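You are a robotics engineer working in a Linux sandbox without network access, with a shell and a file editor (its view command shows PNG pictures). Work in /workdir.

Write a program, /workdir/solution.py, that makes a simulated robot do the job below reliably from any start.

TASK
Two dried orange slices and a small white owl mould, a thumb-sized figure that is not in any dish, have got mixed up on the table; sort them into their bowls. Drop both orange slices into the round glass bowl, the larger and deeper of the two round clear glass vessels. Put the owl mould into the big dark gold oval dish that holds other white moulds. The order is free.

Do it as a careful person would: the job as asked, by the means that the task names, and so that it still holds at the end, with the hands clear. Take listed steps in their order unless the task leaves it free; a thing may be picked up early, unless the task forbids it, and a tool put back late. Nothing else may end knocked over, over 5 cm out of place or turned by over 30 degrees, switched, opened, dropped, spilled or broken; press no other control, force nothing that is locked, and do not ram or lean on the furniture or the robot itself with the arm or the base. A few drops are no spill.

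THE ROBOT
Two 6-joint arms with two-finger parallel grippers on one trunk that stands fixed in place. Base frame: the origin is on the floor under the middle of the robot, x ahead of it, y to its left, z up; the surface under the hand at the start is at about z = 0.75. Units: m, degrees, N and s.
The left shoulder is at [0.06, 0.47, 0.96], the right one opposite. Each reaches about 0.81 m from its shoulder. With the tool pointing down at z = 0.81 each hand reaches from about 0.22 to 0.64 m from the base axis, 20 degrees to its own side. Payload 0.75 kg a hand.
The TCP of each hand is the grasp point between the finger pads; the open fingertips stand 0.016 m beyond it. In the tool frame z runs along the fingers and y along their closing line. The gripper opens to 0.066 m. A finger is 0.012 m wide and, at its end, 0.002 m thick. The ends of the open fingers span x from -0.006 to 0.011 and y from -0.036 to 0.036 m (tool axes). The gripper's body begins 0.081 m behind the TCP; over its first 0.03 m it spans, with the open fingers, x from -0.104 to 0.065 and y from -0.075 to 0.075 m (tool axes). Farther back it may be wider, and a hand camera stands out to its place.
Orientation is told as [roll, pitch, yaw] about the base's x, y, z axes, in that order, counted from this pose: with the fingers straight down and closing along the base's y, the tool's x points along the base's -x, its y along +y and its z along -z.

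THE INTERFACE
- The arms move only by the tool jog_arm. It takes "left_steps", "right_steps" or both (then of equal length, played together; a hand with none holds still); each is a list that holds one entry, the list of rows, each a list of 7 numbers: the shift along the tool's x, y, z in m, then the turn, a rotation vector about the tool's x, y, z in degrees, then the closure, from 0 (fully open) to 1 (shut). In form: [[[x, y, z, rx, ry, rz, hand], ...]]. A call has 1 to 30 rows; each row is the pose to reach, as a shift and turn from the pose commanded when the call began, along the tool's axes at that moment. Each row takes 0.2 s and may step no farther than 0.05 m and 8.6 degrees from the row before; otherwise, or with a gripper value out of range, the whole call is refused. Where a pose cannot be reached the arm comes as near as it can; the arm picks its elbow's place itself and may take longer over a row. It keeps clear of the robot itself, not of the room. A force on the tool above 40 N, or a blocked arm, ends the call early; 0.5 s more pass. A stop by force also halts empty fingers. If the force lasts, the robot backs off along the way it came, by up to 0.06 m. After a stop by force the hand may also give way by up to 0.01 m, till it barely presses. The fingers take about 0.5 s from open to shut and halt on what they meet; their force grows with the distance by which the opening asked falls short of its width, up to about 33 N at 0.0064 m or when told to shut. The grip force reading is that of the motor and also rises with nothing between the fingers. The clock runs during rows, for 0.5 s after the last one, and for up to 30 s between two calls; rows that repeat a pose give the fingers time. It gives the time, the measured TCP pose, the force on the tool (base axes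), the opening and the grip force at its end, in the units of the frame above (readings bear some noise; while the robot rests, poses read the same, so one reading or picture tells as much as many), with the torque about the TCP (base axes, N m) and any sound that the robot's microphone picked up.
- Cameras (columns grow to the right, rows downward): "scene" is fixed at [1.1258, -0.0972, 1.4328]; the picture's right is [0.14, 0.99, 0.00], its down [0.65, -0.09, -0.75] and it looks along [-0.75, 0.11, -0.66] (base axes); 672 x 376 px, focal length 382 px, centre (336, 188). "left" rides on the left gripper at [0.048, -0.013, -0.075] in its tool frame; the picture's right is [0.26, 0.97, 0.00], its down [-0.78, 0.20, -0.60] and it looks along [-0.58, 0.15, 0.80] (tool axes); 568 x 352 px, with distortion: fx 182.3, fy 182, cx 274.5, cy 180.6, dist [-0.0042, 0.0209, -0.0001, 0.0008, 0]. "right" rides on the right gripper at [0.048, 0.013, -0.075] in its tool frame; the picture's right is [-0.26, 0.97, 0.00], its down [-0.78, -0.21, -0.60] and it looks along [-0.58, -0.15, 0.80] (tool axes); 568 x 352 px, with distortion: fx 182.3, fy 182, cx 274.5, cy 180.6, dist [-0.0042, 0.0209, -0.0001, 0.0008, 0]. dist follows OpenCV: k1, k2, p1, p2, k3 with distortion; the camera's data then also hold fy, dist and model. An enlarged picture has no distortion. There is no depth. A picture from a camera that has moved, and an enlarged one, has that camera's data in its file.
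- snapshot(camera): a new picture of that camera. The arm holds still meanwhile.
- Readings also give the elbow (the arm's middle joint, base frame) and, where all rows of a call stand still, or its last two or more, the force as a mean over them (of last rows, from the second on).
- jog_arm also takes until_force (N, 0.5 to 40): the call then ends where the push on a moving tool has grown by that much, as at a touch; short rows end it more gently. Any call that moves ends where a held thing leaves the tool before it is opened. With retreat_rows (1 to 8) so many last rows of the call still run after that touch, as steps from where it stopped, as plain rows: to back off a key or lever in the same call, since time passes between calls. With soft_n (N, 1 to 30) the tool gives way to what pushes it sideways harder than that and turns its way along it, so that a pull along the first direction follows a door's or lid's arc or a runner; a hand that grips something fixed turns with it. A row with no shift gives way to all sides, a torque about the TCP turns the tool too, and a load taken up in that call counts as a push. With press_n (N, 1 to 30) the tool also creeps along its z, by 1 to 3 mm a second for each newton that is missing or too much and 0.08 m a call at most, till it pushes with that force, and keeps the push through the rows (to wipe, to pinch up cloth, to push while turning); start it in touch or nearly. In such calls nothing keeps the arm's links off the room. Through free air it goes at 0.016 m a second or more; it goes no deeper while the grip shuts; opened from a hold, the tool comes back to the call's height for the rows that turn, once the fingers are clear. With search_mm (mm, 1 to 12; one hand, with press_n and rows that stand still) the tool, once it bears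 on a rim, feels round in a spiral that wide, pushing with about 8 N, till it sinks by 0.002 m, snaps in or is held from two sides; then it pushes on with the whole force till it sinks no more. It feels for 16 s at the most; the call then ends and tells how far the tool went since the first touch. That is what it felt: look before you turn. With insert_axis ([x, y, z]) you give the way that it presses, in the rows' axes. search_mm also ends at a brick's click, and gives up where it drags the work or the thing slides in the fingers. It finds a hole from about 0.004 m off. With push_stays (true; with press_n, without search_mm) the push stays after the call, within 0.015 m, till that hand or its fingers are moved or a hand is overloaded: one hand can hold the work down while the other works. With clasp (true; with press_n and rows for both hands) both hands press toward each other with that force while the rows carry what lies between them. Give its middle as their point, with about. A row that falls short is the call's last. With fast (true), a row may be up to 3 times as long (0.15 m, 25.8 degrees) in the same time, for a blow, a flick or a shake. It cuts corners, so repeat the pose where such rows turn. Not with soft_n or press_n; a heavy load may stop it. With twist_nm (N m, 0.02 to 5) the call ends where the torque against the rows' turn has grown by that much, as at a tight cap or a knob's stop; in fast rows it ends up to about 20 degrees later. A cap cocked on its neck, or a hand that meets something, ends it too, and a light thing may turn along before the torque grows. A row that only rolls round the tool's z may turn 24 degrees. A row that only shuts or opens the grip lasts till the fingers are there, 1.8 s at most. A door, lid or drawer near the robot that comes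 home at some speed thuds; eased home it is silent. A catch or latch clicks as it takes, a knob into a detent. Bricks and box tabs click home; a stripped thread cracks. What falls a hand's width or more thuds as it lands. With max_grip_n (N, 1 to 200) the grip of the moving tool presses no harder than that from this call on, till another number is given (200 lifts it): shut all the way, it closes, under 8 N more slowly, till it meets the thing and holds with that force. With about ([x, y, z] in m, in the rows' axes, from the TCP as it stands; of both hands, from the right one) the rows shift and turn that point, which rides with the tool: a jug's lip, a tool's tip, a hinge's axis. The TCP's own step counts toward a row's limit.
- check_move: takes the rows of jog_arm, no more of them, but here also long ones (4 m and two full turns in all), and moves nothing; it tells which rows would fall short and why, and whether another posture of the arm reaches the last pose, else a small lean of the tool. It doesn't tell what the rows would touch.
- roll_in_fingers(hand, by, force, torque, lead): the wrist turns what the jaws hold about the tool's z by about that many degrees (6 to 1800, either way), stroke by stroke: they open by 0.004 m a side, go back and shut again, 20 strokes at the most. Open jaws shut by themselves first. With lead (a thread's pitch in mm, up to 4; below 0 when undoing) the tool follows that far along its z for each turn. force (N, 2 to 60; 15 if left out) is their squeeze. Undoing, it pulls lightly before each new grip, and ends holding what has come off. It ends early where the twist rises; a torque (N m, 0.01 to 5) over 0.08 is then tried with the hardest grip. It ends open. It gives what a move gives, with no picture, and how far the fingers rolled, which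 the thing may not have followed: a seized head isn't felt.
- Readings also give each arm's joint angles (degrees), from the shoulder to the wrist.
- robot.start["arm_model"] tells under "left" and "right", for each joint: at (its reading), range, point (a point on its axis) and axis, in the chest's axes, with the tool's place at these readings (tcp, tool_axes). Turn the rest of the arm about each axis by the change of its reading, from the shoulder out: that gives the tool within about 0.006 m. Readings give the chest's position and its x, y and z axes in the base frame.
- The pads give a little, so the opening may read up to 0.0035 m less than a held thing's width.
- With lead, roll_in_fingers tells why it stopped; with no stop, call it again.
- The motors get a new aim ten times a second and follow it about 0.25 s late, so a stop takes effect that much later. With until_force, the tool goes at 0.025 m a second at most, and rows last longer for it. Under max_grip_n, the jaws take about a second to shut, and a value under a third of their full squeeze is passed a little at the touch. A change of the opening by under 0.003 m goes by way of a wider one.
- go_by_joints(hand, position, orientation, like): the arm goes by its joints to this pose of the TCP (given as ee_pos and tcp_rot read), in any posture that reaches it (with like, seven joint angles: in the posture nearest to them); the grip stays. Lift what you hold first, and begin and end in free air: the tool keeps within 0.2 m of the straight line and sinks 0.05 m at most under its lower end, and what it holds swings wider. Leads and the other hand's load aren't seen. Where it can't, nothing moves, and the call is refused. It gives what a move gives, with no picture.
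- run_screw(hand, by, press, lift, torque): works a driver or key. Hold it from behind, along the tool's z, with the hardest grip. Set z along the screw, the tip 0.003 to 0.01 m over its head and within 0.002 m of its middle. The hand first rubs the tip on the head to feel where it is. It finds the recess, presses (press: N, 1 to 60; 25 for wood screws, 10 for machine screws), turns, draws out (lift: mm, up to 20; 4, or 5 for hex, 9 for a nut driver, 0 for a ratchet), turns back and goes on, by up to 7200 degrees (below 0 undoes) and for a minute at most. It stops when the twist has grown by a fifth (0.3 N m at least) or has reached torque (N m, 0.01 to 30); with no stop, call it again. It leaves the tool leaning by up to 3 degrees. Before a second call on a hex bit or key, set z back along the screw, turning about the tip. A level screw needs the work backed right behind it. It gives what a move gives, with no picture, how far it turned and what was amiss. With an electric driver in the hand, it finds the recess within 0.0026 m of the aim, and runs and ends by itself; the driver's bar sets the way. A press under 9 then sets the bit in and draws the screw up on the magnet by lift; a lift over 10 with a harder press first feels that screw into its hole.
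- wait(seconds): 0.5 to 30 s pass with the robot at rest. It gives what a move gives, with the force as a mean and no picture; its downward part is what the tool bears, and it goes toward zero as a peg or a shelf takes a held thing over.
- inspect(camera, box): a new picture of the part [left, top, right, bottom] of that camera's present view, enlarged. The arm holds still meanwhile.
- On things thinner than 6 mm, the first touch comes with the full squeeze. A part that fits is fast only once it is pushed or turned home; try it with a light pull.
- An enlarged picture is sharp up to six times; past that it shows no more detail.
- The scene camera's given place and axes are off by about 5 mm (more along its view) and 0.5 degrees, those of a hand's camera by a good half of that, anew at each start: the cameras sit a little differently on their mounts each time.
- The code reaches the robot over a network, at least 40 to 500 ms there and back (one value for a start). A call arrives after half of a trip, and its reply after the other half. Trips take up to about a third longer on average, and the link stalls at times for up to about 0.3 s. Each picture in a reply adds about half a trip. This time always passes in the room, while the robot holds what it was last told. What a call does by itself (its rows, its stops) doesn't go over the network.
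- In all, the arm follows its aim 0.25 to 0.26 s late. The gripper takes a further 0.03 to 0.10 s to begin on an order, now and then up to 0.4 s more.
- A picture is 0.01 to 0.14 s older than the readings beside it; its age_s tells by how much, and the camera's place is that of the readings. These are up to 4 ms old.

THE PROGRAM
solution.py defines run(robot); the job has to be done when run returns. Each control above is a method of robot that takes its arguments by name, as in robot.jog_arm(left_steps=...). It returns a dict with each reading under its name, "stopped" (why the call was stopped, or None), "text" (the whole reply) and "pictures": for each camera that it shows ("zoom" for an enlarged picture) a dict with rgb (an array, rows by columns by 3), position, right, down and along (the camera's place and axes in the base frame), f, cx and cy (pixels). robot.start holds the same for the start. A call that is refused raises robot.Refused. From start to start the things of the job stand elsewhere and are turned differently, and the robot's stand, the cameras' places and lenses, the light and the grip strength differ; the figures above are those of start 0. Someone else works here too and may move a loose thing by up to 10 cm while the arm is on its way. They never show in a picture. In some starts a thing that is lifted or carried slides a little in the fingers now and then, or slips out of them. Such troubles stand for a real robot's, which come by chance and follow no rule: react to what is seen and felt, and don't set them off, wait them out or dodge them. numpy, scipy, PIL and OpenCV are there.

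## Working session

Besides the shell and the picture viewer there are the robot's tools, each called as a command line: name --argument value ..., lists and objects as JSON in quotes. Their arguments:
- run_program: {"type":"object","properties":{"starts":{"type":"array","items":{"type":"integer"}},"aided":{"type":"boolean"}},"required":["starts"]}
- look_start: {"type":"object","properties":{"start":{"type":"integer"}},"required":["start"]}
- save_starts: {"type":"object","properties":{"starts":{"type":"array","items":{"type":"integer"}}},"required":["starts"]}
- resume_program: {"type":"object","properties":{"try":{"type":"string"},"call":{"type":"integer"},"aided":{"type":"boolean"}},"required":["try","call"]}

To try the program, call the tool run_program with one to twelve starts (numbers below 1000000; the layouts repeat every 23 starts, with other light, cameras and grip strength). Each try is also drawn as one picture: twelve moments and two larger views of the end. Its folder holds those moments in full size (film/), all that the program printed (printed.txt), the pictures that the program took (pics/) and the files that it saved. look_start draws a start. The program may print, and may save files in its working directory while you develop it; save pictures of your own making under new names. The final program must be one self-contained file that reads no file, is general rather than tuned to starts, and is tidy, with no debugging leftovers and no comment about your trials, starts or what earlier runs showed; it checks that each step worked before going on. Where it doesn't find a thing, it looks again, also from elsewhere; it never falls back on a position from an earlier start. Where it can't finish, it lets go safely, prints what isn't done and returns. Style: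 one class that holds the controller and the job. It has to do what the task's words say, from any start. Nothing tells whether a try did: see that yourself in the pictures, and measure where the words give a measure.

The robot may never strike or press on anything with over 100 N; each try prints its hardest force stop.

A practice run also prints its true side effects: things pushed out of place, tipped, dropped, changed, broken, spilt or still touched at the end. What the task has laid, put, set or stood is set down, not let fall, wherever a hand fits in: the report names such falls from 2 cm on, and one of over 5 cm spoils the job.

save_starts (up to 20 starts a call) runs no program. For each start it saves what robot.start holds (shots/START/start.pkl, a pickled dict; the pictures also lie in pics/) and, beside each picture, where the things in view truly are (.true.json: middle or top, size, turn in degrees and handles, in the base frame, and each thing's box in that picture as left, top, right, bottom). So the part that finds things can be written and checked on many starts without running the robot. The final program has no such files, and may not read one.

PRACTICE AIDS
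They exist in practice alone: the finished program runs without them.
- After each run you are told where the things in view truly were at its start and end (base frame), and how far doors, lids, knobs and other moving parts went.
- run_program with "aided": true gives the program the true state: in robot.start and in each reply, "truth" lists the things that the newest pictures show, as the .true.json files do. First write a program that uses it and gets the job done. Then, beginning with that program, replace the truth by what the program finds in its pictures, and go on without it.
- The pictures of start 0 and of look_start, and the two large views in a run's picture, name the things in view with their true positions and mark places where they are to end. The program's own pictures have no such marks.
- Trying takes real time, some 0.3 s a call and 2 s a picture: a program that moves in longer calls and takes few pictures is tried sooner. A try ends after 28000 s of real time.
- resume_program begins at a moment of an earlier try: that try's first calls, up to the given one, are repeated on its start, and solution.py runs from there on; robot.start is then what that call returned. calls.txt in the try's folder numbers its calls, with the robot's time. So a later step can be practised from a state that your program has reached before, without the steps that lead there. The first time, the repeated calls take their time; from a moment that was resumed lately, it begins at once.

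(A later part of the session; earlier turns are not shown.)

View /workdir/dev/a.png

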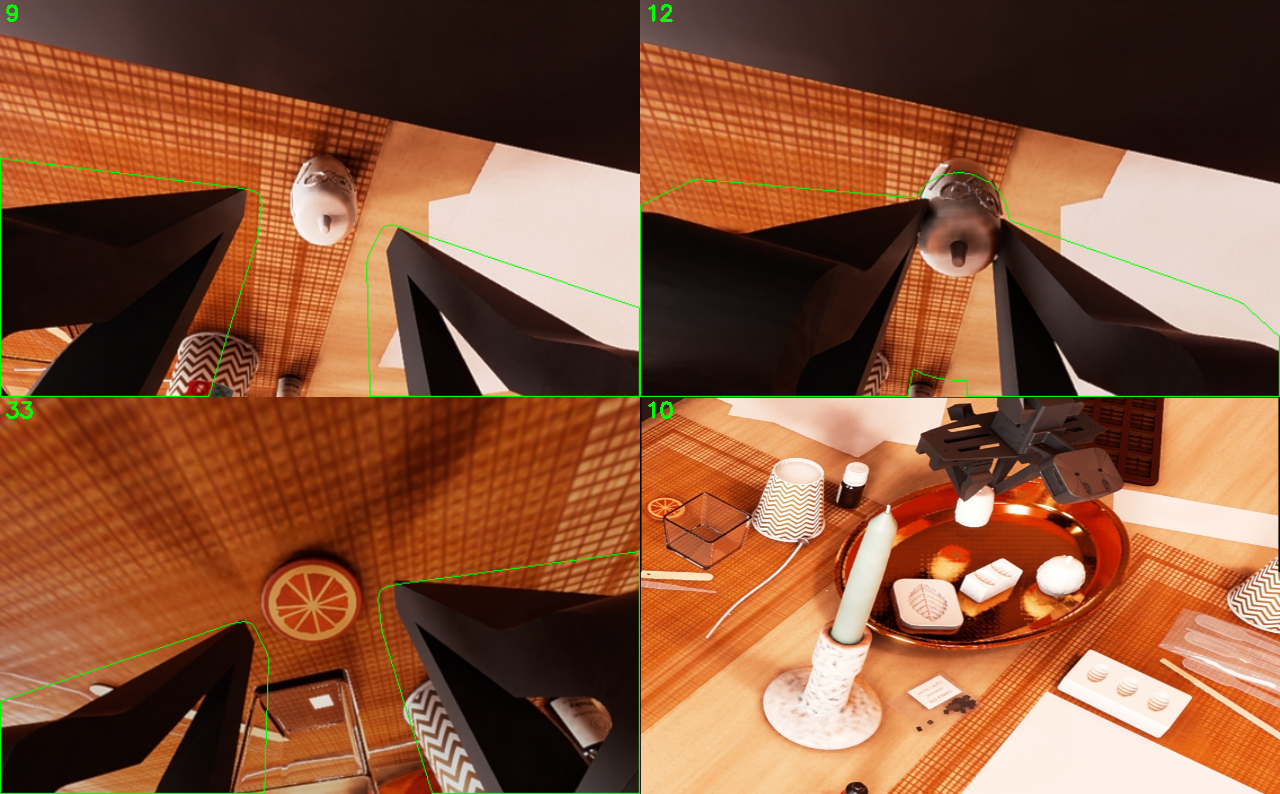

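```bash
cd /workdir && ls && ls src dev runs && wc -l src/* && cat dev/build.sh && cat src/a_head.py src/b_geo.py
```

```text
dev
pics
runs
shots
solution.py
src
start0
dev:
a.png
acc_left.png
acc_right.png
b.png
build.sh
cache_0.pkl
cache_1.pkl
cache_10.pkl
cache_11.pkl
cache_2.pkl
cache_3.pkl
cache_4.pkl
cache_5.pkl
cache_6.pkl
cache_7.pkl
cache_8.pkl
cache_9.pkl
crop.py
crop2.py
ctl.py
ev.py
fit.py
geo.py
kin.py
lib0.py
load.py
m1.png
m2.png
mont.py
plans.py
show.py
show2.py
src_v1
t1.py
t2.py
t3.py
t4.py
t5.py
t6.py
t7.py
tail.py
truth.py
vw.py

runs:
003_start0
004_start0
004_start13
004_start3
005_start0
006_start0
006_start1
006_start8
007_start0
007_start1
007_start10
007_start11
007_start2
007_start3
007_start4
007_start5
007_start6
007_start7
007_start8
007_start9
008_start0
009_start0
010_start0
011_start0
012_start0
012_start1
012_start2
012_start3
013_start1
013_start4
013_start7
013_start8
014_start4

src:
a_head.py
b_geo.py
c_find.py
d_room.py
e_job.py
   22 src/a_head.py
  206 src/b_geo.py
  167 src/c_find.py
  179 src/d_room.py
  514 src/e_job.py
 1088 total
#!/bin/bash
cd /workdir
cat src/a_head.py src/b_geo.py src/c_find.py src/d_room.py src/e_job.py > solution.py
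if [ "$1" != "final" ]; then cat dev/tail.py >> solution.py; fi
python3 -c "import ast;ast.parse(open('/workdir/solution.py').read())"
"""Sort two dried orange slices into the round glass bowl and the owl mould into the oval dish.

The scene camera gives a map of the table.  Every hand picture is matched to that
map, which tells where the hand truly is, and the views together give the things
and the heights around them.  Each grasp and release is planned against those
heights, corrected by a close look, and checked before the next step.
"""
from contextlib import suppress
from itertools import product
from types import SimpleNamespace as Record

import cv2
import numpy as np
from scipy.optimize import least_squares
from scipy.spatial.transform import Rotation

TABLE = 0.751
AREA = (0.12, 0.88, -0.56, 0.52)  # mapped part of the table: x from, x to, y from, y to
SIDE = {"left": 1, "right": -1}
DOWN = np.diag([-1.0, 1.0, -1.0])  # tool axes with the fingers straight down
UP = np.array([0.0, 0.0, 1.0])
FULL_OPENING = 0.066


# ---------------------------------------------------------------- views and maps

def turn(rotvec):
    return cv2.Rodrigues(np.asarray(rotvec, float))[0]


def turn_vector(rot):
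    return Rotation.from_matrix(rot).as_rotvec()


def make_view(picture):
    """A picture without distortion, with its camera and a mask of usable pixels."""
    axes = np.stack([picture["right"], picture["down"], picture["along"]], 1)
    lens = np.array([[picture["f"], 0, picture["cx"] - 0.5], [0, picture["f"], picture["cy"] - 0.5], [0, 0, 1]])
    return Record(rgb=picture["rgb"], mask=np.ones(picture["rgb"].shape[:2], np.uint8), lens=lens,
                  pos=np.array(picture["position"], float), rot=Rotation.from_matrix(axes).as_matrix())


def altered(record, **fields):
    return Record(**{**vars(record), **fields})


def join_tiles(tiles):
    """One large view from enlarged parts of the same camera's picture."""
    f = tiles[0].lens[0, 0]
    corners = np.concatenate([(np.array([[0, 0], t.mask.shape[::-1]]) - t.lens[:2, 2]) * f / t.lens[0, 0]
                              for t in tiles])
    low, size = corners.min(0), tuple(np.ptp(corners, axis=0).astype(int))
    lens = np.array([[f, 0, -low[0]], [0, f, -low[1]], [0, 0, 1]])
    total, weight = np.zeros((size[1], size[0], 3), np.float32), np.zeros(size[::-1], np.float32)
    for tile in tiles:
        warp = lens @ np.linalg.inv(tile.lens)
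        blend = cv2.distanceTransform(np.pad(tile.mask[1:-1, 1:-1], 1), cv2.DIST_L2, 3)
        blend = cv2.warpPerspective(blend, warp, size)
        total += cv2.warpPerspective(tile.rgb, warp, size, borderMode=cv2.BORDER_REPLICATE) * blend[..., None]
        weight += blend
    rgb = (total / np.maximum(weight, 1e-6)[..., None]).astype(np.uint8)
    return altered(tiles[0], rgb=rgb, mask=(weight > 0).astype(np.uint8), lens=lens)


def project(view, points):
    local = (np.asarray(points) - view.pos) @ view.rot
    return local[..., :2] / np.maximum(local[..., 2:], 1e-3) * view.lens[0, 0] + view.lens[:2, 2]


def on_plane(origin, rays, z):
    return origin + rays * ((z - origin[2]) / rays[..., 2:])


def make_grid(area, step):
    """Cells over a part of the table: rows run along x, columns along y."""
    return Record(origin=np.array([area[0], area[2]]), step=step,
                  shape=(round((area[1] - area[0]) / step) + 1, round((area[3] - area[2]) / step) + 1))


def cell_places(grid):
    return np.moveaxis(np.indices(grid.shape), 0, -1) * grid.step + grid.origin


def look_up(image, grid, points):
    cells = np.rint((np.asarray(points)[..., :2] - grid.origin) / grid.step).astype(int)
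    return image[np.clip(cells[..., 0], 0, grid.shape[0] - 1), np.clip(cells[..., 1], 0, grid.shape[1] - 1)]


def plane_warp(view, grid, z):
    """The homography from (column, row) of a level grid to the view's pixels."""
    place = np.array([[0, grid.step, grid.origin[0]], [grid.step, 0, grid.origin[1]], [0, 0, z]])
    return view.lens @ view.rot.T @ (place - np.outer(view.pos, [0, 0, 1]))


def from_above(view, grid, z, image=None):
    """The view laid onto a level grid, and where that is valid."""
    warp, size = plane_warp(view, grid, z), grid.shape[::-1]
    image = view.rgb if image is None else image
    flat = cv2.warpPerspective(image, warp, size, flags=cv2.INTER_LINEAR | cv2.WARP_INVERSE_MAP)
    seen = cv2.warpPerspective(view.mask, warp, size, flags=cv2.INTER_NEAREST | cv2.WARP_INVERSE_MAP) > 0
    rows, columns = np.ogrid[:grid.shape[0], :grid.shape[1]]
    return flat, seen & (warp[2, 0] * columns + warp[2, 1] * rows + warp[2, 2] > 0)


def smoothed_for(view, step, image):
    """The image blurred just enough to be sampled at this step on the table."""
    pixels = step * view.lens[0, 0] / (1.2 * (view.pos[2] - TABLE))
    return cv2.GaussianBlur(image, (0, 0), 0.45 * pixels) if pixels > 1.3 else image


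def log_grey(view):
    return np.log(view.rgb.astype(np.float32).mean(2) + 12)


def masked_blur(image, seen, sigma):
    weight = seen.astype(np.float32)
    return cv2.GaussianBlur(image * weight, (0, 0), sigma) / (cv2.GaussianBlur(weight, (0, 0), sigma) + 1e-4)


def texture(view, grid, fine, coarse):
    """The pattern on the table as this view shows it, free of shading."""
    grey, seen = from_above(view, grid, TABLE, smoothed_for(view, grid.step, log_grey(view)))
    band = masked_blur(grey, seen, fine / grid.step) - masked_blur(grey, seen, coarse / grid.step)
    return np.tanh(band / 0.1) * seen, seen


def finger_corners(opening):
    """Corner points of the two fingers in tool axes."""
    sections = [(0.016, 0.006, 0.003), (-0.040, 0.028, 0.029), (-0.081, 0.028, 0.029)]
    return [np.array([[sx * half, sy * (opening / 2 + out), z] for z, half, thick in sections
                      for sx in (-1, 1) for out in (0, thick)]) for sy in (-1, 1)]


def hide(view, points, margin):
    """Mask out what the convex body with these corners covers."""
    hull = cv2.convexHull(np.clip(project(view, points), -9000, 9000).astype(np.int32))
    cv2.fillConvexPoly(view.mask, hull, 0)
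    cv2.polylines(view.mask, [hull], True, 0, max(1, int(2 * margin * view.lens[0, 0])))


# ---------------------------------------------------------------- where the cameras truly are

MAP = make_grid(AREA, 0.001)


def shifted(view, change, pivot):
    """The view moved by change[:3] and turned by change[3:] about a point."""
    rot = turn(change[3:])
    return altered(view, pos=pivot + change[:3] + rot @ (view.pos - pivot), rot=rot @ view.rot)


def match_patches(view, chart, search):
    """Pairs of table points: where the view puts a patch, and where the map has it."""
    pattern, seen = texture(view, MAP, 0.0012, 0.008)
    height = view.pos[2] - TABLE
    half = int(np.clip(90 * height, 12, 24))
    whole = cv2.erode(seen.astype(np.uint8), np.ones((2 * half + 1,) * 2, np.uint8), borderValue=0) > 0
    whole &= chart.seen & (np.linalg.norm(chart.places - view.pos[:2], axis=2) < 1.3 * height + 0.02)
    edge, stride = half + search, max(8, int(np.sqrt(whole.sum() / 220)))
    pairs = []
    for i, j in np.argwhere(whole[edge:-edge:stride, edge:-edge:stride]) * stride + edge:
        patch = pattern[i - half:i + half + 1, j - half:j + half + 1]
        fit = cv2.matchTemplate(chart.pattern[i - edge:i + edge + 1, j - edge:j + edge + 1], patch,
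                                cv2.TM_CCOEFF_NORMED)
        _, best, _, (b, a) = cv2.minMaxLoc(fit)
        if best > 0.45 and 0 < min(a, b) and max(a, b) < 2 * search:
            before, after = fit[[a - 1, a], [b, b - 1]], fit[[a + 1, a], [b, b + 1]]
            peak = np.array([a, b]) + (after - before) / (2 * (2 * best - before - after) + 1e-6)
            here = chart.places[i, j]
            pairs.append([[*here, TABLE], [*(here + (peak - search) * MAP.step), TABLE]])
    return np.array(pairs).reshape(-1, 2, 3)


def make_chart(scene):
    pattern, seen = texture(scene, MAP, 0.0012, 0.008)
    return Record(pattern=pattern, seen=seen, places=cell_places(MAP))


def register(view, tcp, chart, doubt):
    """The view with its true pose on the map, and the matches behind it; None if it does not match.

    The doubt is how far off the view may be expected to show the table."""
    spread = np.repeat([1.3 * doubt, 4 * doubt], 3)
    stages = (round(3000 * doubt), 0.0012 + doubt / 8), (round(2 + 400 * doubt), 0.001 + doubt / 30)
    change, fitted = np.zeros(6), view
    for search, tolerance in stages:
        pairs = match_patches(fitted, chart, search)
        if len(pairs) < 10:
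            return None
        flat = (pairs[..., :2] * 1000).astype(np.float32)
        _, good = cv2.findHomography(flat[:, 0].copy(), flat[:, 1].copy(), cv2.RANSAC, tolerance * 1000)
        if good is None or good.sum() < max(10, 0.25 * len(pairs)):
            return None
        pairs = pairs[good.ravel() > 0]
        rays, targets = (pairs[:, 0] - fitted.pos) @ fitted.rot, pairs[:, 1]

        def misfit(x):
            moved = shifted(view, x, tcp)
            slip = on_plane(moved.pos, rays @ moved.rot.T, TABLE) - targets
            return np.r_[slip[:, :2].ravel() / 0.001, x / spread]

        change = least_squares(misfit, change, x_scale=spread).x
        fitted = shifted(view, change, tcp)
    if np.abs(change / spread).max() > 4:
        return None
    return altered(fitted, rays=rays, targets=targets, change=change)


def adjust_scene(scene, sightings):
    """The scene view, corrected so that it agrees with the hands' views and readings.

    A sighting is (hand, view as read, TCP as read, view as registered)."""
    hands = list(SIDE)
    scene_rays = [(fitted.targets[::2] - scene.pos) @ scene.rot for *_, fitted in sightings]
    spread = np.r_[np.repeat([0.007, 0.008], 3), np.tile(np.repeat([0.006, 0.05], 3), 2),
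                   np.tile(np.repeat([0.0015, 0.008], 3), len(sightings))]

    def misfit(x):
        parts = x.reshape(-1, 6)
        camera, slips = shifted(scene, parts[0], scene.pos), [x / spread]
        for k, (hand, view, tcp, fitted) in enumerate(sightings):
            moved = shifted(view, parts[1 + hands.index(hand)] + parts[3 + k], tcp)
            slip = (on_plane(moved.pos, fitted.rays[::2] @ moved.rot.T, TABLE)
                    - on_plane(camera.pos, scene_rays[k] @ camera.rot.T, TABLE))
            slips.append(slip[:, :2].ravel() / 0.0008)
        return np.concatenate(slips)

    return shifted(scene, least_squares(misfit, np.zeros(len(spread)), x_scale=spread).x[:6], scene.pos)
```

```bash
cd /workdir && cat src/c_find.py src/d_room.py
```

```text
# ---------------------------------------------------------------- finding things by their outlines

def ring(radius, z, other=None):
    """Points on a level circle or ellipse; radii and height in mm."""
    angles = np.linspace(0, 2 * np.pi, 40, endpoint=False)
    return np.stack([radius * np.cos(angles), (other or radius) * np.sin(angles), np.full(40, z)], 1) / 1000


def lathe(*profile):
    return np.concatenate([ring(radius, z) for radius, z in profile])


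def square(half, z):
    return np.array([[-half, -half, z], [half, -half, z], [half, half, z], [-half, half, z]]) / 1000


def tiers(*profile):
    return [ring(radius, z) for radius, z in profile]


def make_shape(outlines, body, sure, step=0.002, yaws=(0,)):
    """Outlines are (points, tone, +1 if the tone is stronger inside); the body is a list of level tiers,
    each drawn over the one before; `sure` is the fit that scores 1, from which on a thing counts as found."""
    return Record(outlines=outlines, body=body, sure=sure, step=step, yaws=np.radians(yaws))


OWL = lathe((13.5, 0), (15.3, 12), (16, 23), (14.9, 36), (13, 46), (10.5, 48))
BELLY = lathe(*[(np.sqrt(45 ** 2 - (z - 38) ** 2), z) for z in range(0, 71, 7)])
DISH_FLOOR = ring(116, 0, 70)
SHAPES = {
    "large slice": make_shape([(ring(17.6, 4), "green", 1), (ring(14, 4), "green", -1)], tiers((21, 4)), 0.46),
    "small slice": make_shape([(ring(16.2, 4), "green", 1), (ring(12.8, 4), "green", -1)], tiers((20, 4)), 0.46),
    "upturned large slice": make_shape([(lathe((20.5, 0), (20.5, 4)), "rind", 1)], tiers((21, 4)), 0.6),
    "upturned small slice": make_shape([(lathe((19, 0), (19, 4)), "rind", 1)], tiers((20, 4)), 0.6),
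    "standing owl": make_shape([(OWL, "pale", 1)], tiers((15, 57)), 0.55),
    "lying owl": make_shape([(OWL[:, ::-1] + [-0.024, 0, 0.015], "pale", 1)], [ring(32, 30, 18)], 0.55,
                            0.003, range(0, 180, 20)),
    "bowl": make_shape([(ring(29.6, 72), "light", 1), (ring(31.7, 72), "light", -1), (BELLY, "pale", 1)],
                       tiers((46, 52), (43, 62), (38, 72)), 0.21, 0.0015),
    "dish": make_shape([(np.r_[ring(128, 0, 83), ring(153.5, 38, 105.5)], "red", 1)],
                       [ring(155, 39, 107), ring(140, 28, 93), ring(127, 14, 80), DISH_FLOOR], 0.42,
                       0.006, range(0, 180, 15)),
    "tealight glass": make_shape([(ring(24, 27), "light", 1), (ring(27, 27), "light", -1)], tiers((31, 28)), 0.3),
    "square glass": make_shape([(square(26.7, 58), "light", 1), (square(30, 58), "light", -1)], [square(30, 59)],
                               0.35, 0.0025, range(0, 90, 15)),
    "cup": make_shape([(lathe((33, 0), (23, 89)), "pale", 1)], tiers((34, 22), (31, 45), (29, 67), (26, 90)), 0.5,
                      0.004),
    "bottle": make_shape([(lathe((10.5, 47), (10.5, 64)), "pale", 1)], tiers((13, 65)), 0.55),
    "candle": make_shape([(lathe((10.5, 136), (9, 290), (2, 303)), "olive", 1),
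                          (lathe((44.5, 1), (44.5, 6)), "pale", 1)],
                         tiers((47, 25), (20, 137), (14, 312)), 0.38, 0.003),
}
TONES = {"light": (1.0, 0.5, 0.0), "green": (0.0, 1.0, 0.0), "pale": (-0.6, 0.0, 1.0), "red": (1.5, -1.5, 0.0),
         "rind": (2.0, -3.0, 0.8), "olive": (-2.0, 1.0, 0.0)}


def tone_image(view, tone, step):
    """A weighted sum of the log colours, smoothed for this step; not a number where the view is masked."""
    image = np.log(view.rgb + np.float32([25, 15, 12])) @ np.float32(TONES[tone])
    return np.where(view.mask > 0, smoothed_for(view, step, image), np.float32(np.nan))


def placed(points, xy, yaw=0.0, z=TABLE):
    return points @ turn([0, 0, yaw]).T + [xy[0], xy[1], z]


def in_view(view, points, margin):
    depth = ((points - view.pos) @ view.rot[:, 2]).min()
    pixels, border = project(view, points), margin * view.lens[0, 0] / max(depth, 0.03)
    return depth > 0.01 and (pixels.max(0) > -border).all() and (pixels.min(0) - border < view.mask.shape[::-1]).all()


def outline_pixels(view, points, count):
    """Evenly spaced pixels on the outline of a convex body, and their inward normals."""
    hull = cv2.convexHull(project(view, points).astype(np.float32))[:, 0]
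    hull = np.r_[hull, hull[:1]]
    length = np.r_[0, np.cumsum(np.linalg.norm(np.diff(hull, axis=0), axis=1))]
    marks = np.linspace(0, length[-1], count, endpoint=False)
    pixels = np.stack([np.interp(marks, length, axis) for axis in hull.T], 1)
    along = np.roll(pixels, -1, 0) - np.roll(pixels, 1, 0)
    return pixels, along[:, ::-1] * [-1, 1] / (np.linalg.norm(along, axis=1, keepdims=True) + 1e-9)


def outline_evidence(view, images, shape, xy, yaw, offsets, width, count):
    """For each offset from xy: how well the view's edges follow the shape, and how much of it is in view."""
    votes = []
    for points, tone, sign in shape.outlines:
        points = placed(points, xy, yaw)
        middle = points.mean(0)
        depth, centre = (middle - view.pos) @ view.rot[:, 2], project(view, middle)
        if depth < 0.03:
            return np.zeros((2, len(offsets)))
        pixels, inward = outline_pixels(view, points, count)
        across = inward * max(0.8, width * view.lens[0, 0] / depth)
        places = (project(view, middle + offsets) - centre)[:, None] + np.r_[pixels + across, pixels - across]
        values = cv2.remap(images[tone], places.astype(np.float32), None, cv2.INTER_LINEAR, borderValue=np.nan)
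        votes.append(np.tanh(sign * (values[:, :count] - values[:, count:]) / 0.25))
    votes = np.concatenate(votes, 1)
    return np.stack([np.nan_to_num(votes).mean(1), np.isfinite(votes).mean(1)])


def outline_scores(views, images, shape, xy, yaw, offsets, width, count):
    votes, seen = sum(outline_evidence(v, i, shape, xy, yaw, offsets, width, count) for v, i in zip(views, images))
    return votes / (seen + 0.3)


def lattice(steps):
    return np.stack([*np.meshgrid(steps, steps, indexing="ij"), np.zeros((len(steps),) * 2)], -1).reshape(-1, 3)


def spaced(low, high, span):
    count = int(np.ceil((high - low) / span))
    return (low + high) / 2 + (np.arange(count) - (count - 1) / 2) * span


def around(xy, reach):
    return xy[0] - reach, xy[0] + reach, xy[1] - reach, xy[1] + reach


def find(views, name, area, keep=3):
    """The places in the area that look most like the shape of this name, best first."""
    shape = SHAPES[name]
    coarse, fine = ([{tone: tone_image(view, tone, step) for _, tone, _ in shape.outlines} for view in views]
                    for step in (1.3 * shape.step, 0.6 * shape.step))
    offsets, span = lattice((np.arange(16) - 7.5) * shape.step), 16 * shape.step
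    seeds = []
    for xy in product(spaced(*area[:2], span), spaced(*area[2:], span)):
        near = [k for k, view in enumerate(views) if in_view(view, placed(shape.outlines[0][0], xy), span / 2)]
        for yaw in shape.yaws if near else ():
            scores = outline_scores([views[k] for k in near], [coarse[k] for k in near], shape, xy, yaw, offsets,
                                    0.9 * shape.step, 32)
            seeds.append((scores.max(), offsets[scores.argmax(), :2] + xy, yaw))
    found = []
    for _, xy, yaw in sorted(seeds, key=lambda seed: -seed[0]):
        if len(found) == keep + 3:
            break
        if any(np.linalg.norm(xy - other.xy) < 0.4 * span for other in found):
            continue
        for scale in (0.5, 0.25):
            offsets = lattice(np.arange(-4, 5) * scale * shape.step)
            turns = np.linspace(-0.25, 0.25, 7) * scale if len(shape.yaws) > 1 else [0.0]
            scores = np.array([outline_scores(views, fine, shape, xy, yaw + extra, offsets, 0.55 * shape.step, 80)
                               for extra in turns])
            i, j = np.unravel_index(scores.argmax(), scores.shape)
            xy, yaw = xy + offsets[j, :2], yaw + turns[i]
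        found.append(Record(name=name, kind=name.split()[-1], xy=xy, yaw=yaw, score=scores.max() / shape.sure,
                            body=shape.body))
    return distinct(found, 0.015)[:keep]


def distance(thing, other):
    return np.linalg.norm(thing.xy - other.xy)


def distinct(things, gap):
    """The things, best first, without those that lie close to a better one."""
    kept = []
    for thing in sorted(things, key=lambda thing: -thing.score):
        if all(distance(thing, other) > gap for other in kept):
            kept.append(thing)
    return kept


def find_any(views, names, area):
    return distinct([thing for name in names for thing in find(views, name, area, 4)], 0.025)


# ---------------------------------------------------------------- room for the hand

ROOM = make_grid((-0.1, 0.95, -0.7, 0.7), 0.002)
MARGINS = np.array([-4, 0, 3, 6, 9, 12, 16, 22]) / 1000
PLATFORM = np.array([[-0.1, -0.62, 0.086], [0.175, -0.62, 0.086], [0.175, 0.62, 0.086], [-0.1, 0.62, 0.086]])


def disc(radius):
    return cv2.getStructuringElement(cv2.MORPH_ELLIPSE, (2 * round(radius / ROOM.step) + 1,) * 2)


def drawn(body, xy=(0, 0), yaw=0.0):
    """Heights over the table of a body of tiers."""
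    heights = np.zeros(ROOM.shape, np.float32)
    for tier in body:
        cells = (placed(tier, xy, yaw)[:, :2] - ROOM.origin) / ROOM.step
        cv2.fillPoly(heights, [np.rint(16 * cells[:, ::-1]).astype(np.int32)], float(tier[0, 2]), shift=4)
    return heights


def lies_in(xy, outline, thing):
    return cv2.pointPolygonTest(np.float32(placed(outline, thing.xy, thing.yaw)[:, :2]), tuple(map(float, xy)), 0) > 0


def mould_tiers(view, dish):
    """Whatever looks pale on the dish's floor, taken to be as tall as a mould, in the dish's own frame."""
    pale, seen = from_above(view, ROOM, TABLE + 0.003, tone_image(view, "pale", 0.003))
    floor, seen = drawn([DISH_FLOOR + UP], dish.xy, dish.yaw) > 0, seen & np.isfinite(pale)
    bare = np.percentile(pale[floor & seen], 25) if (floor & seen).any() else 0
    taken = cv2.morphologyEx((floor & (~seen | (pale > bare + 0.8))).astype(np.uint8), cv2.MORPH_OPEN, disc(0.004))
    outlines = [cells[:, 0, ::-1] * ROOM.step + ROOM.origin - dish.xy
                for cells in cv2.findContours(taken, cv2.RETR_EXTERNAL, cv2.CHAIN_APPROX_SIMPLE)[0]]
    return [np.c_[outline, np.full(len(outline), 0.045)] @ turn(dish.yaw * UP) for outline in outlines]


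def litter_map(views):
    """How much each cell stands out from the table in all views, as sticks, wicks and pipettes do."""
    litter = np.full(ROOM.shape, np.nan, np.float32)
    for view in views:
        pale, seen = from_above(view, ROOM, TABLE + 0.004, tone_image(view, "pale", 0.005))
        seen &= np.isfinite(pale)
        pale = np.where(seen, pale, 0).astype(np.float32)
        ridges = cv2.morphologyEx(np.where(seen, pale, pale.max()), cv2.MORPH_TOPHAT, disc(0.012))
        litter = np.fmin(litter, np.where(seen, ridges, np.nan))
    return cv2.dilate(np.clip(np.nan_to_num(litter) / 0.15 - 1.5, 0, 1).astype(np.float32), disc(0.006))


def make_room(heights):
    """For each margin, the level that the hand must stay above."""
    grown = [(cv2.dilate if margin >= 0 else cv2.erode)(heights, disc(abs(margin))) for margin in MARGINS]
    return np.stack([np.where(h > 0, TABLE + h + margin, 0) for h, margin in zip(grown, MARGINS)], -1)


def hand_points(opening):
    """Points on the outside of the fingers and the gripper's body, in tool axes."""
    points = []
    for z in np.arange(0.016, -0.075, -0.007):
        half, thick = np.interp(z, [-0.04, 0.016], [0.028, 0.007]), np.interp(z, [-0.04, 0.016], [0.029, 0.003])
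        points += [[x, side * (opening / 2 + out), z] for side in (-1, 1)
                   for x, out in [(-half, 0), (half, 0), *((x, thick) for x in np.linspace(-half, half, 4))]]
    for x, y in product(np.linspace(-0.104, 0.068, 14), np.linspace(-0.075, 0.075, 12)):
        rim = abs(y) > 0.07 or not -0.1 < x < 0.06
        front = -0.072 if x > 0.025 and abs(y) < 0.04 else -0.081
        points += [[x, y, z] for z in ((front, -0.11, -0.14, -0.17) if rim else (front,))]
    return np.array(points)


def grasp_place(thing, places, rot, floor=TABLE):
    """Where the TCP is when it holds a thing that rests at one of these places.

    A slice is held by the very ends of the fingers, with their lower corners on the floor."""
    feet = np.insert(places, 2, floor, axis=-1)
    if thing.kind == "owl":
        return feet + (0.027 if thing.name == "standing owl" else 0.021) * UP
    tilt = rot[2, 0]
    return feet + np.append(-rot[:2] @ [-0.006 * tilt, 0, 0.016], 0.006 * abs(tilt) - 0.016 * rot[2, 2])


def held_points(thing, lean):
    """Points on the foot and the top of a thing that was grasped with this lean, in tool axes."""
    rot, tier = tool_axes(0, lean), thing.body[0][::2]
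    return (np.r_[tier * [1, 1, 0], tier] - grasp_place(thing, np.zeros(2), rot, 0)) @ rot


def clearance(room, points):
    """The widest margin that each set of points keeps."""
    kept = (points[..., 2:] > look_up(room, ROOM, points)).all(-2).sum(-1)
    return np.r_[-0.02, MARGINS][kept]


def tool_axes(heading, lean):
    """Fingers down, leaning toward a heading by so many degrees; the closing line stays level."""
    return Rotation.from_euler("yz", [-lean, heading], degrees=True).as_matrix() @ DOWN


# ---------------------------------------------------------------- the arm

JOINTS = [0, 1, 3, 4, 5, 6]
WRIST, REACH = 0.2, 0.58  # from the wrist to the TCP, and from the shoulder to the wrist
PLAY = np.radians([[-0.2, -2.1, -1.1, -0.2, -0.3, -0.3],  # how far a joint's aim leads it going down ...
                   [0.25, -0.1, 0.1, 0.15, 0.3, 0.25]])  # ... and going up in angle


def make_arm(start, hand):
    model, chest = start["arm_model"][hand], np.array(start["chest position"])
    axes = np.array(model["axis"])[JOINTS]
    return Record(at=np.radians(model["at"])[JOINTS], points=np.array(model["point"])[JOINTS] + chest,
                  axes=axes / np.linalg.norm(axes, axis=1, keepdims=True), tcp=np.array(model["tcp"]) + chest,
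                  rot=Rotation.from_matrix(np.array(model["tool_axes"]).T).as_matrix(),
                  shoulder=np.array(model["point"][1]) + chest, aim=None, lead=PLAY.copy(), closure=0.0,
                  error=np.zeros(6), load=None)


def forward(arm, angles):
    """The TCP's position and axes at these joint angles, and their Jacobian."""
    rot, shift, axes, points = np.eye(3), np.zeros(3), [], []
    for axis, point, angle in zip(arm.axes, arm.points, angles - arm.at):
        axes.append(rot @ axis)
        points.append(rot @ point + shift)
        step = turn(axis * angle)
        rot, shift = rot @ step, rot @ (point - step @ point) + shift
    pos = rot @ arm.tcp + shift
    return pos, rot @ arm.rot, np.r_[np.cross(axes, pos - np.array(points)).T, np.transpose(axes)]


def inverse(arm, pos, rot, angles):
    """The joint angles near the given ones that reach this pose."""
    for _ in range(40):
        now_pos, now_rot, jacobian = forward(arm, angles)
        error = np.r_[pos - now_pos, turn_vector(rot @ now_rot.T)]
        if np.abs(error).max() < 1e-5:
            break
        step = np.linalg.solve(jacobian.T @ jacobian + 1e-5 * np.eye(6), jacobian.T @ error)
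        angles = angles + step * min(1, 0.2 / np.abs(step).max())
    return angles


def stretch(arm, pos, rot):
    return np.linalg.norm(pos - WRIST * rot[:, 2] - arm.shoulder, axis=-1)


def within_reach(arm, pos, rot, reach=REACH + 0.008):
    """The position drawn level toward the shoulder as far as the arm needs it."""
    out = pos - WRIST * rot[:, 2] - arm.shoulder
    span = np.sqrt(max(reach ** 2 - out[2] ** 2, 0.01))
    return pos - np.append(out[:2], 0) * max(0, 1 - span / np.linalg.norm(out[:2]))


def bearing(arm, xy):
    return np.degrees(np.arctan2(*(np.asarray(xy)[:2] - arm.shoulder[:2])[::-1]))


def best_stance(arm, room, spots_for, points, leans, headings=None, penalty=None):
    """The reachable stance that leaves the hand most room; spots_for gives the TCP's choices for its axes."""
    best, spots = Record(cost=np.inf), spots_for(DOWN)
    if not len(spots):
        return best
    ahead = bearing(arm, spots.mean(0))
    turns = np.arange(-90, 91, 7.5) if headings is None else (headings - ahead + 180) % 360 - 180
    for lean, away in product(leans, turns[np.abs(turns) <= 100]):
        rot = tool_axes(ahead + away, lean)
        spots = spots_for(rot)
        far = np.maximum(stretch(arm, spots, rot), stretch(arm, spots + 0.045 * UP, rot))
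        spots, far = spots[far < REACH], far[far < REACH]
        if len(spots):
            gaps = clearance(room, spots[:, None] + points @ rot.T)
            costs = (10 * np.exp(-gaps / 0.006) + (lean / 30) ** 2 + 0.5 * (away / 90) ** 2
                     + 20 * np.maximum(far - 0.55, 0) + (penalty(spots, rot) if penalty else 0))
            k = costs.argmin()
            if costs[k] < best.cost and gaps[k] >= MARGINS[0]:
                best = Record(cost=costs[k], pos=spots[k], rot=rot, lean=lean, gap=gaps[k])
    return best


def between(start, goal, share):
    """The pose that lies this share of the way from one pose to another."""
    return start[0] + share * (goal[0] - start[0]), turn(share * turn_vector(goal[1] @ start[1].T)) @ start[1]
```

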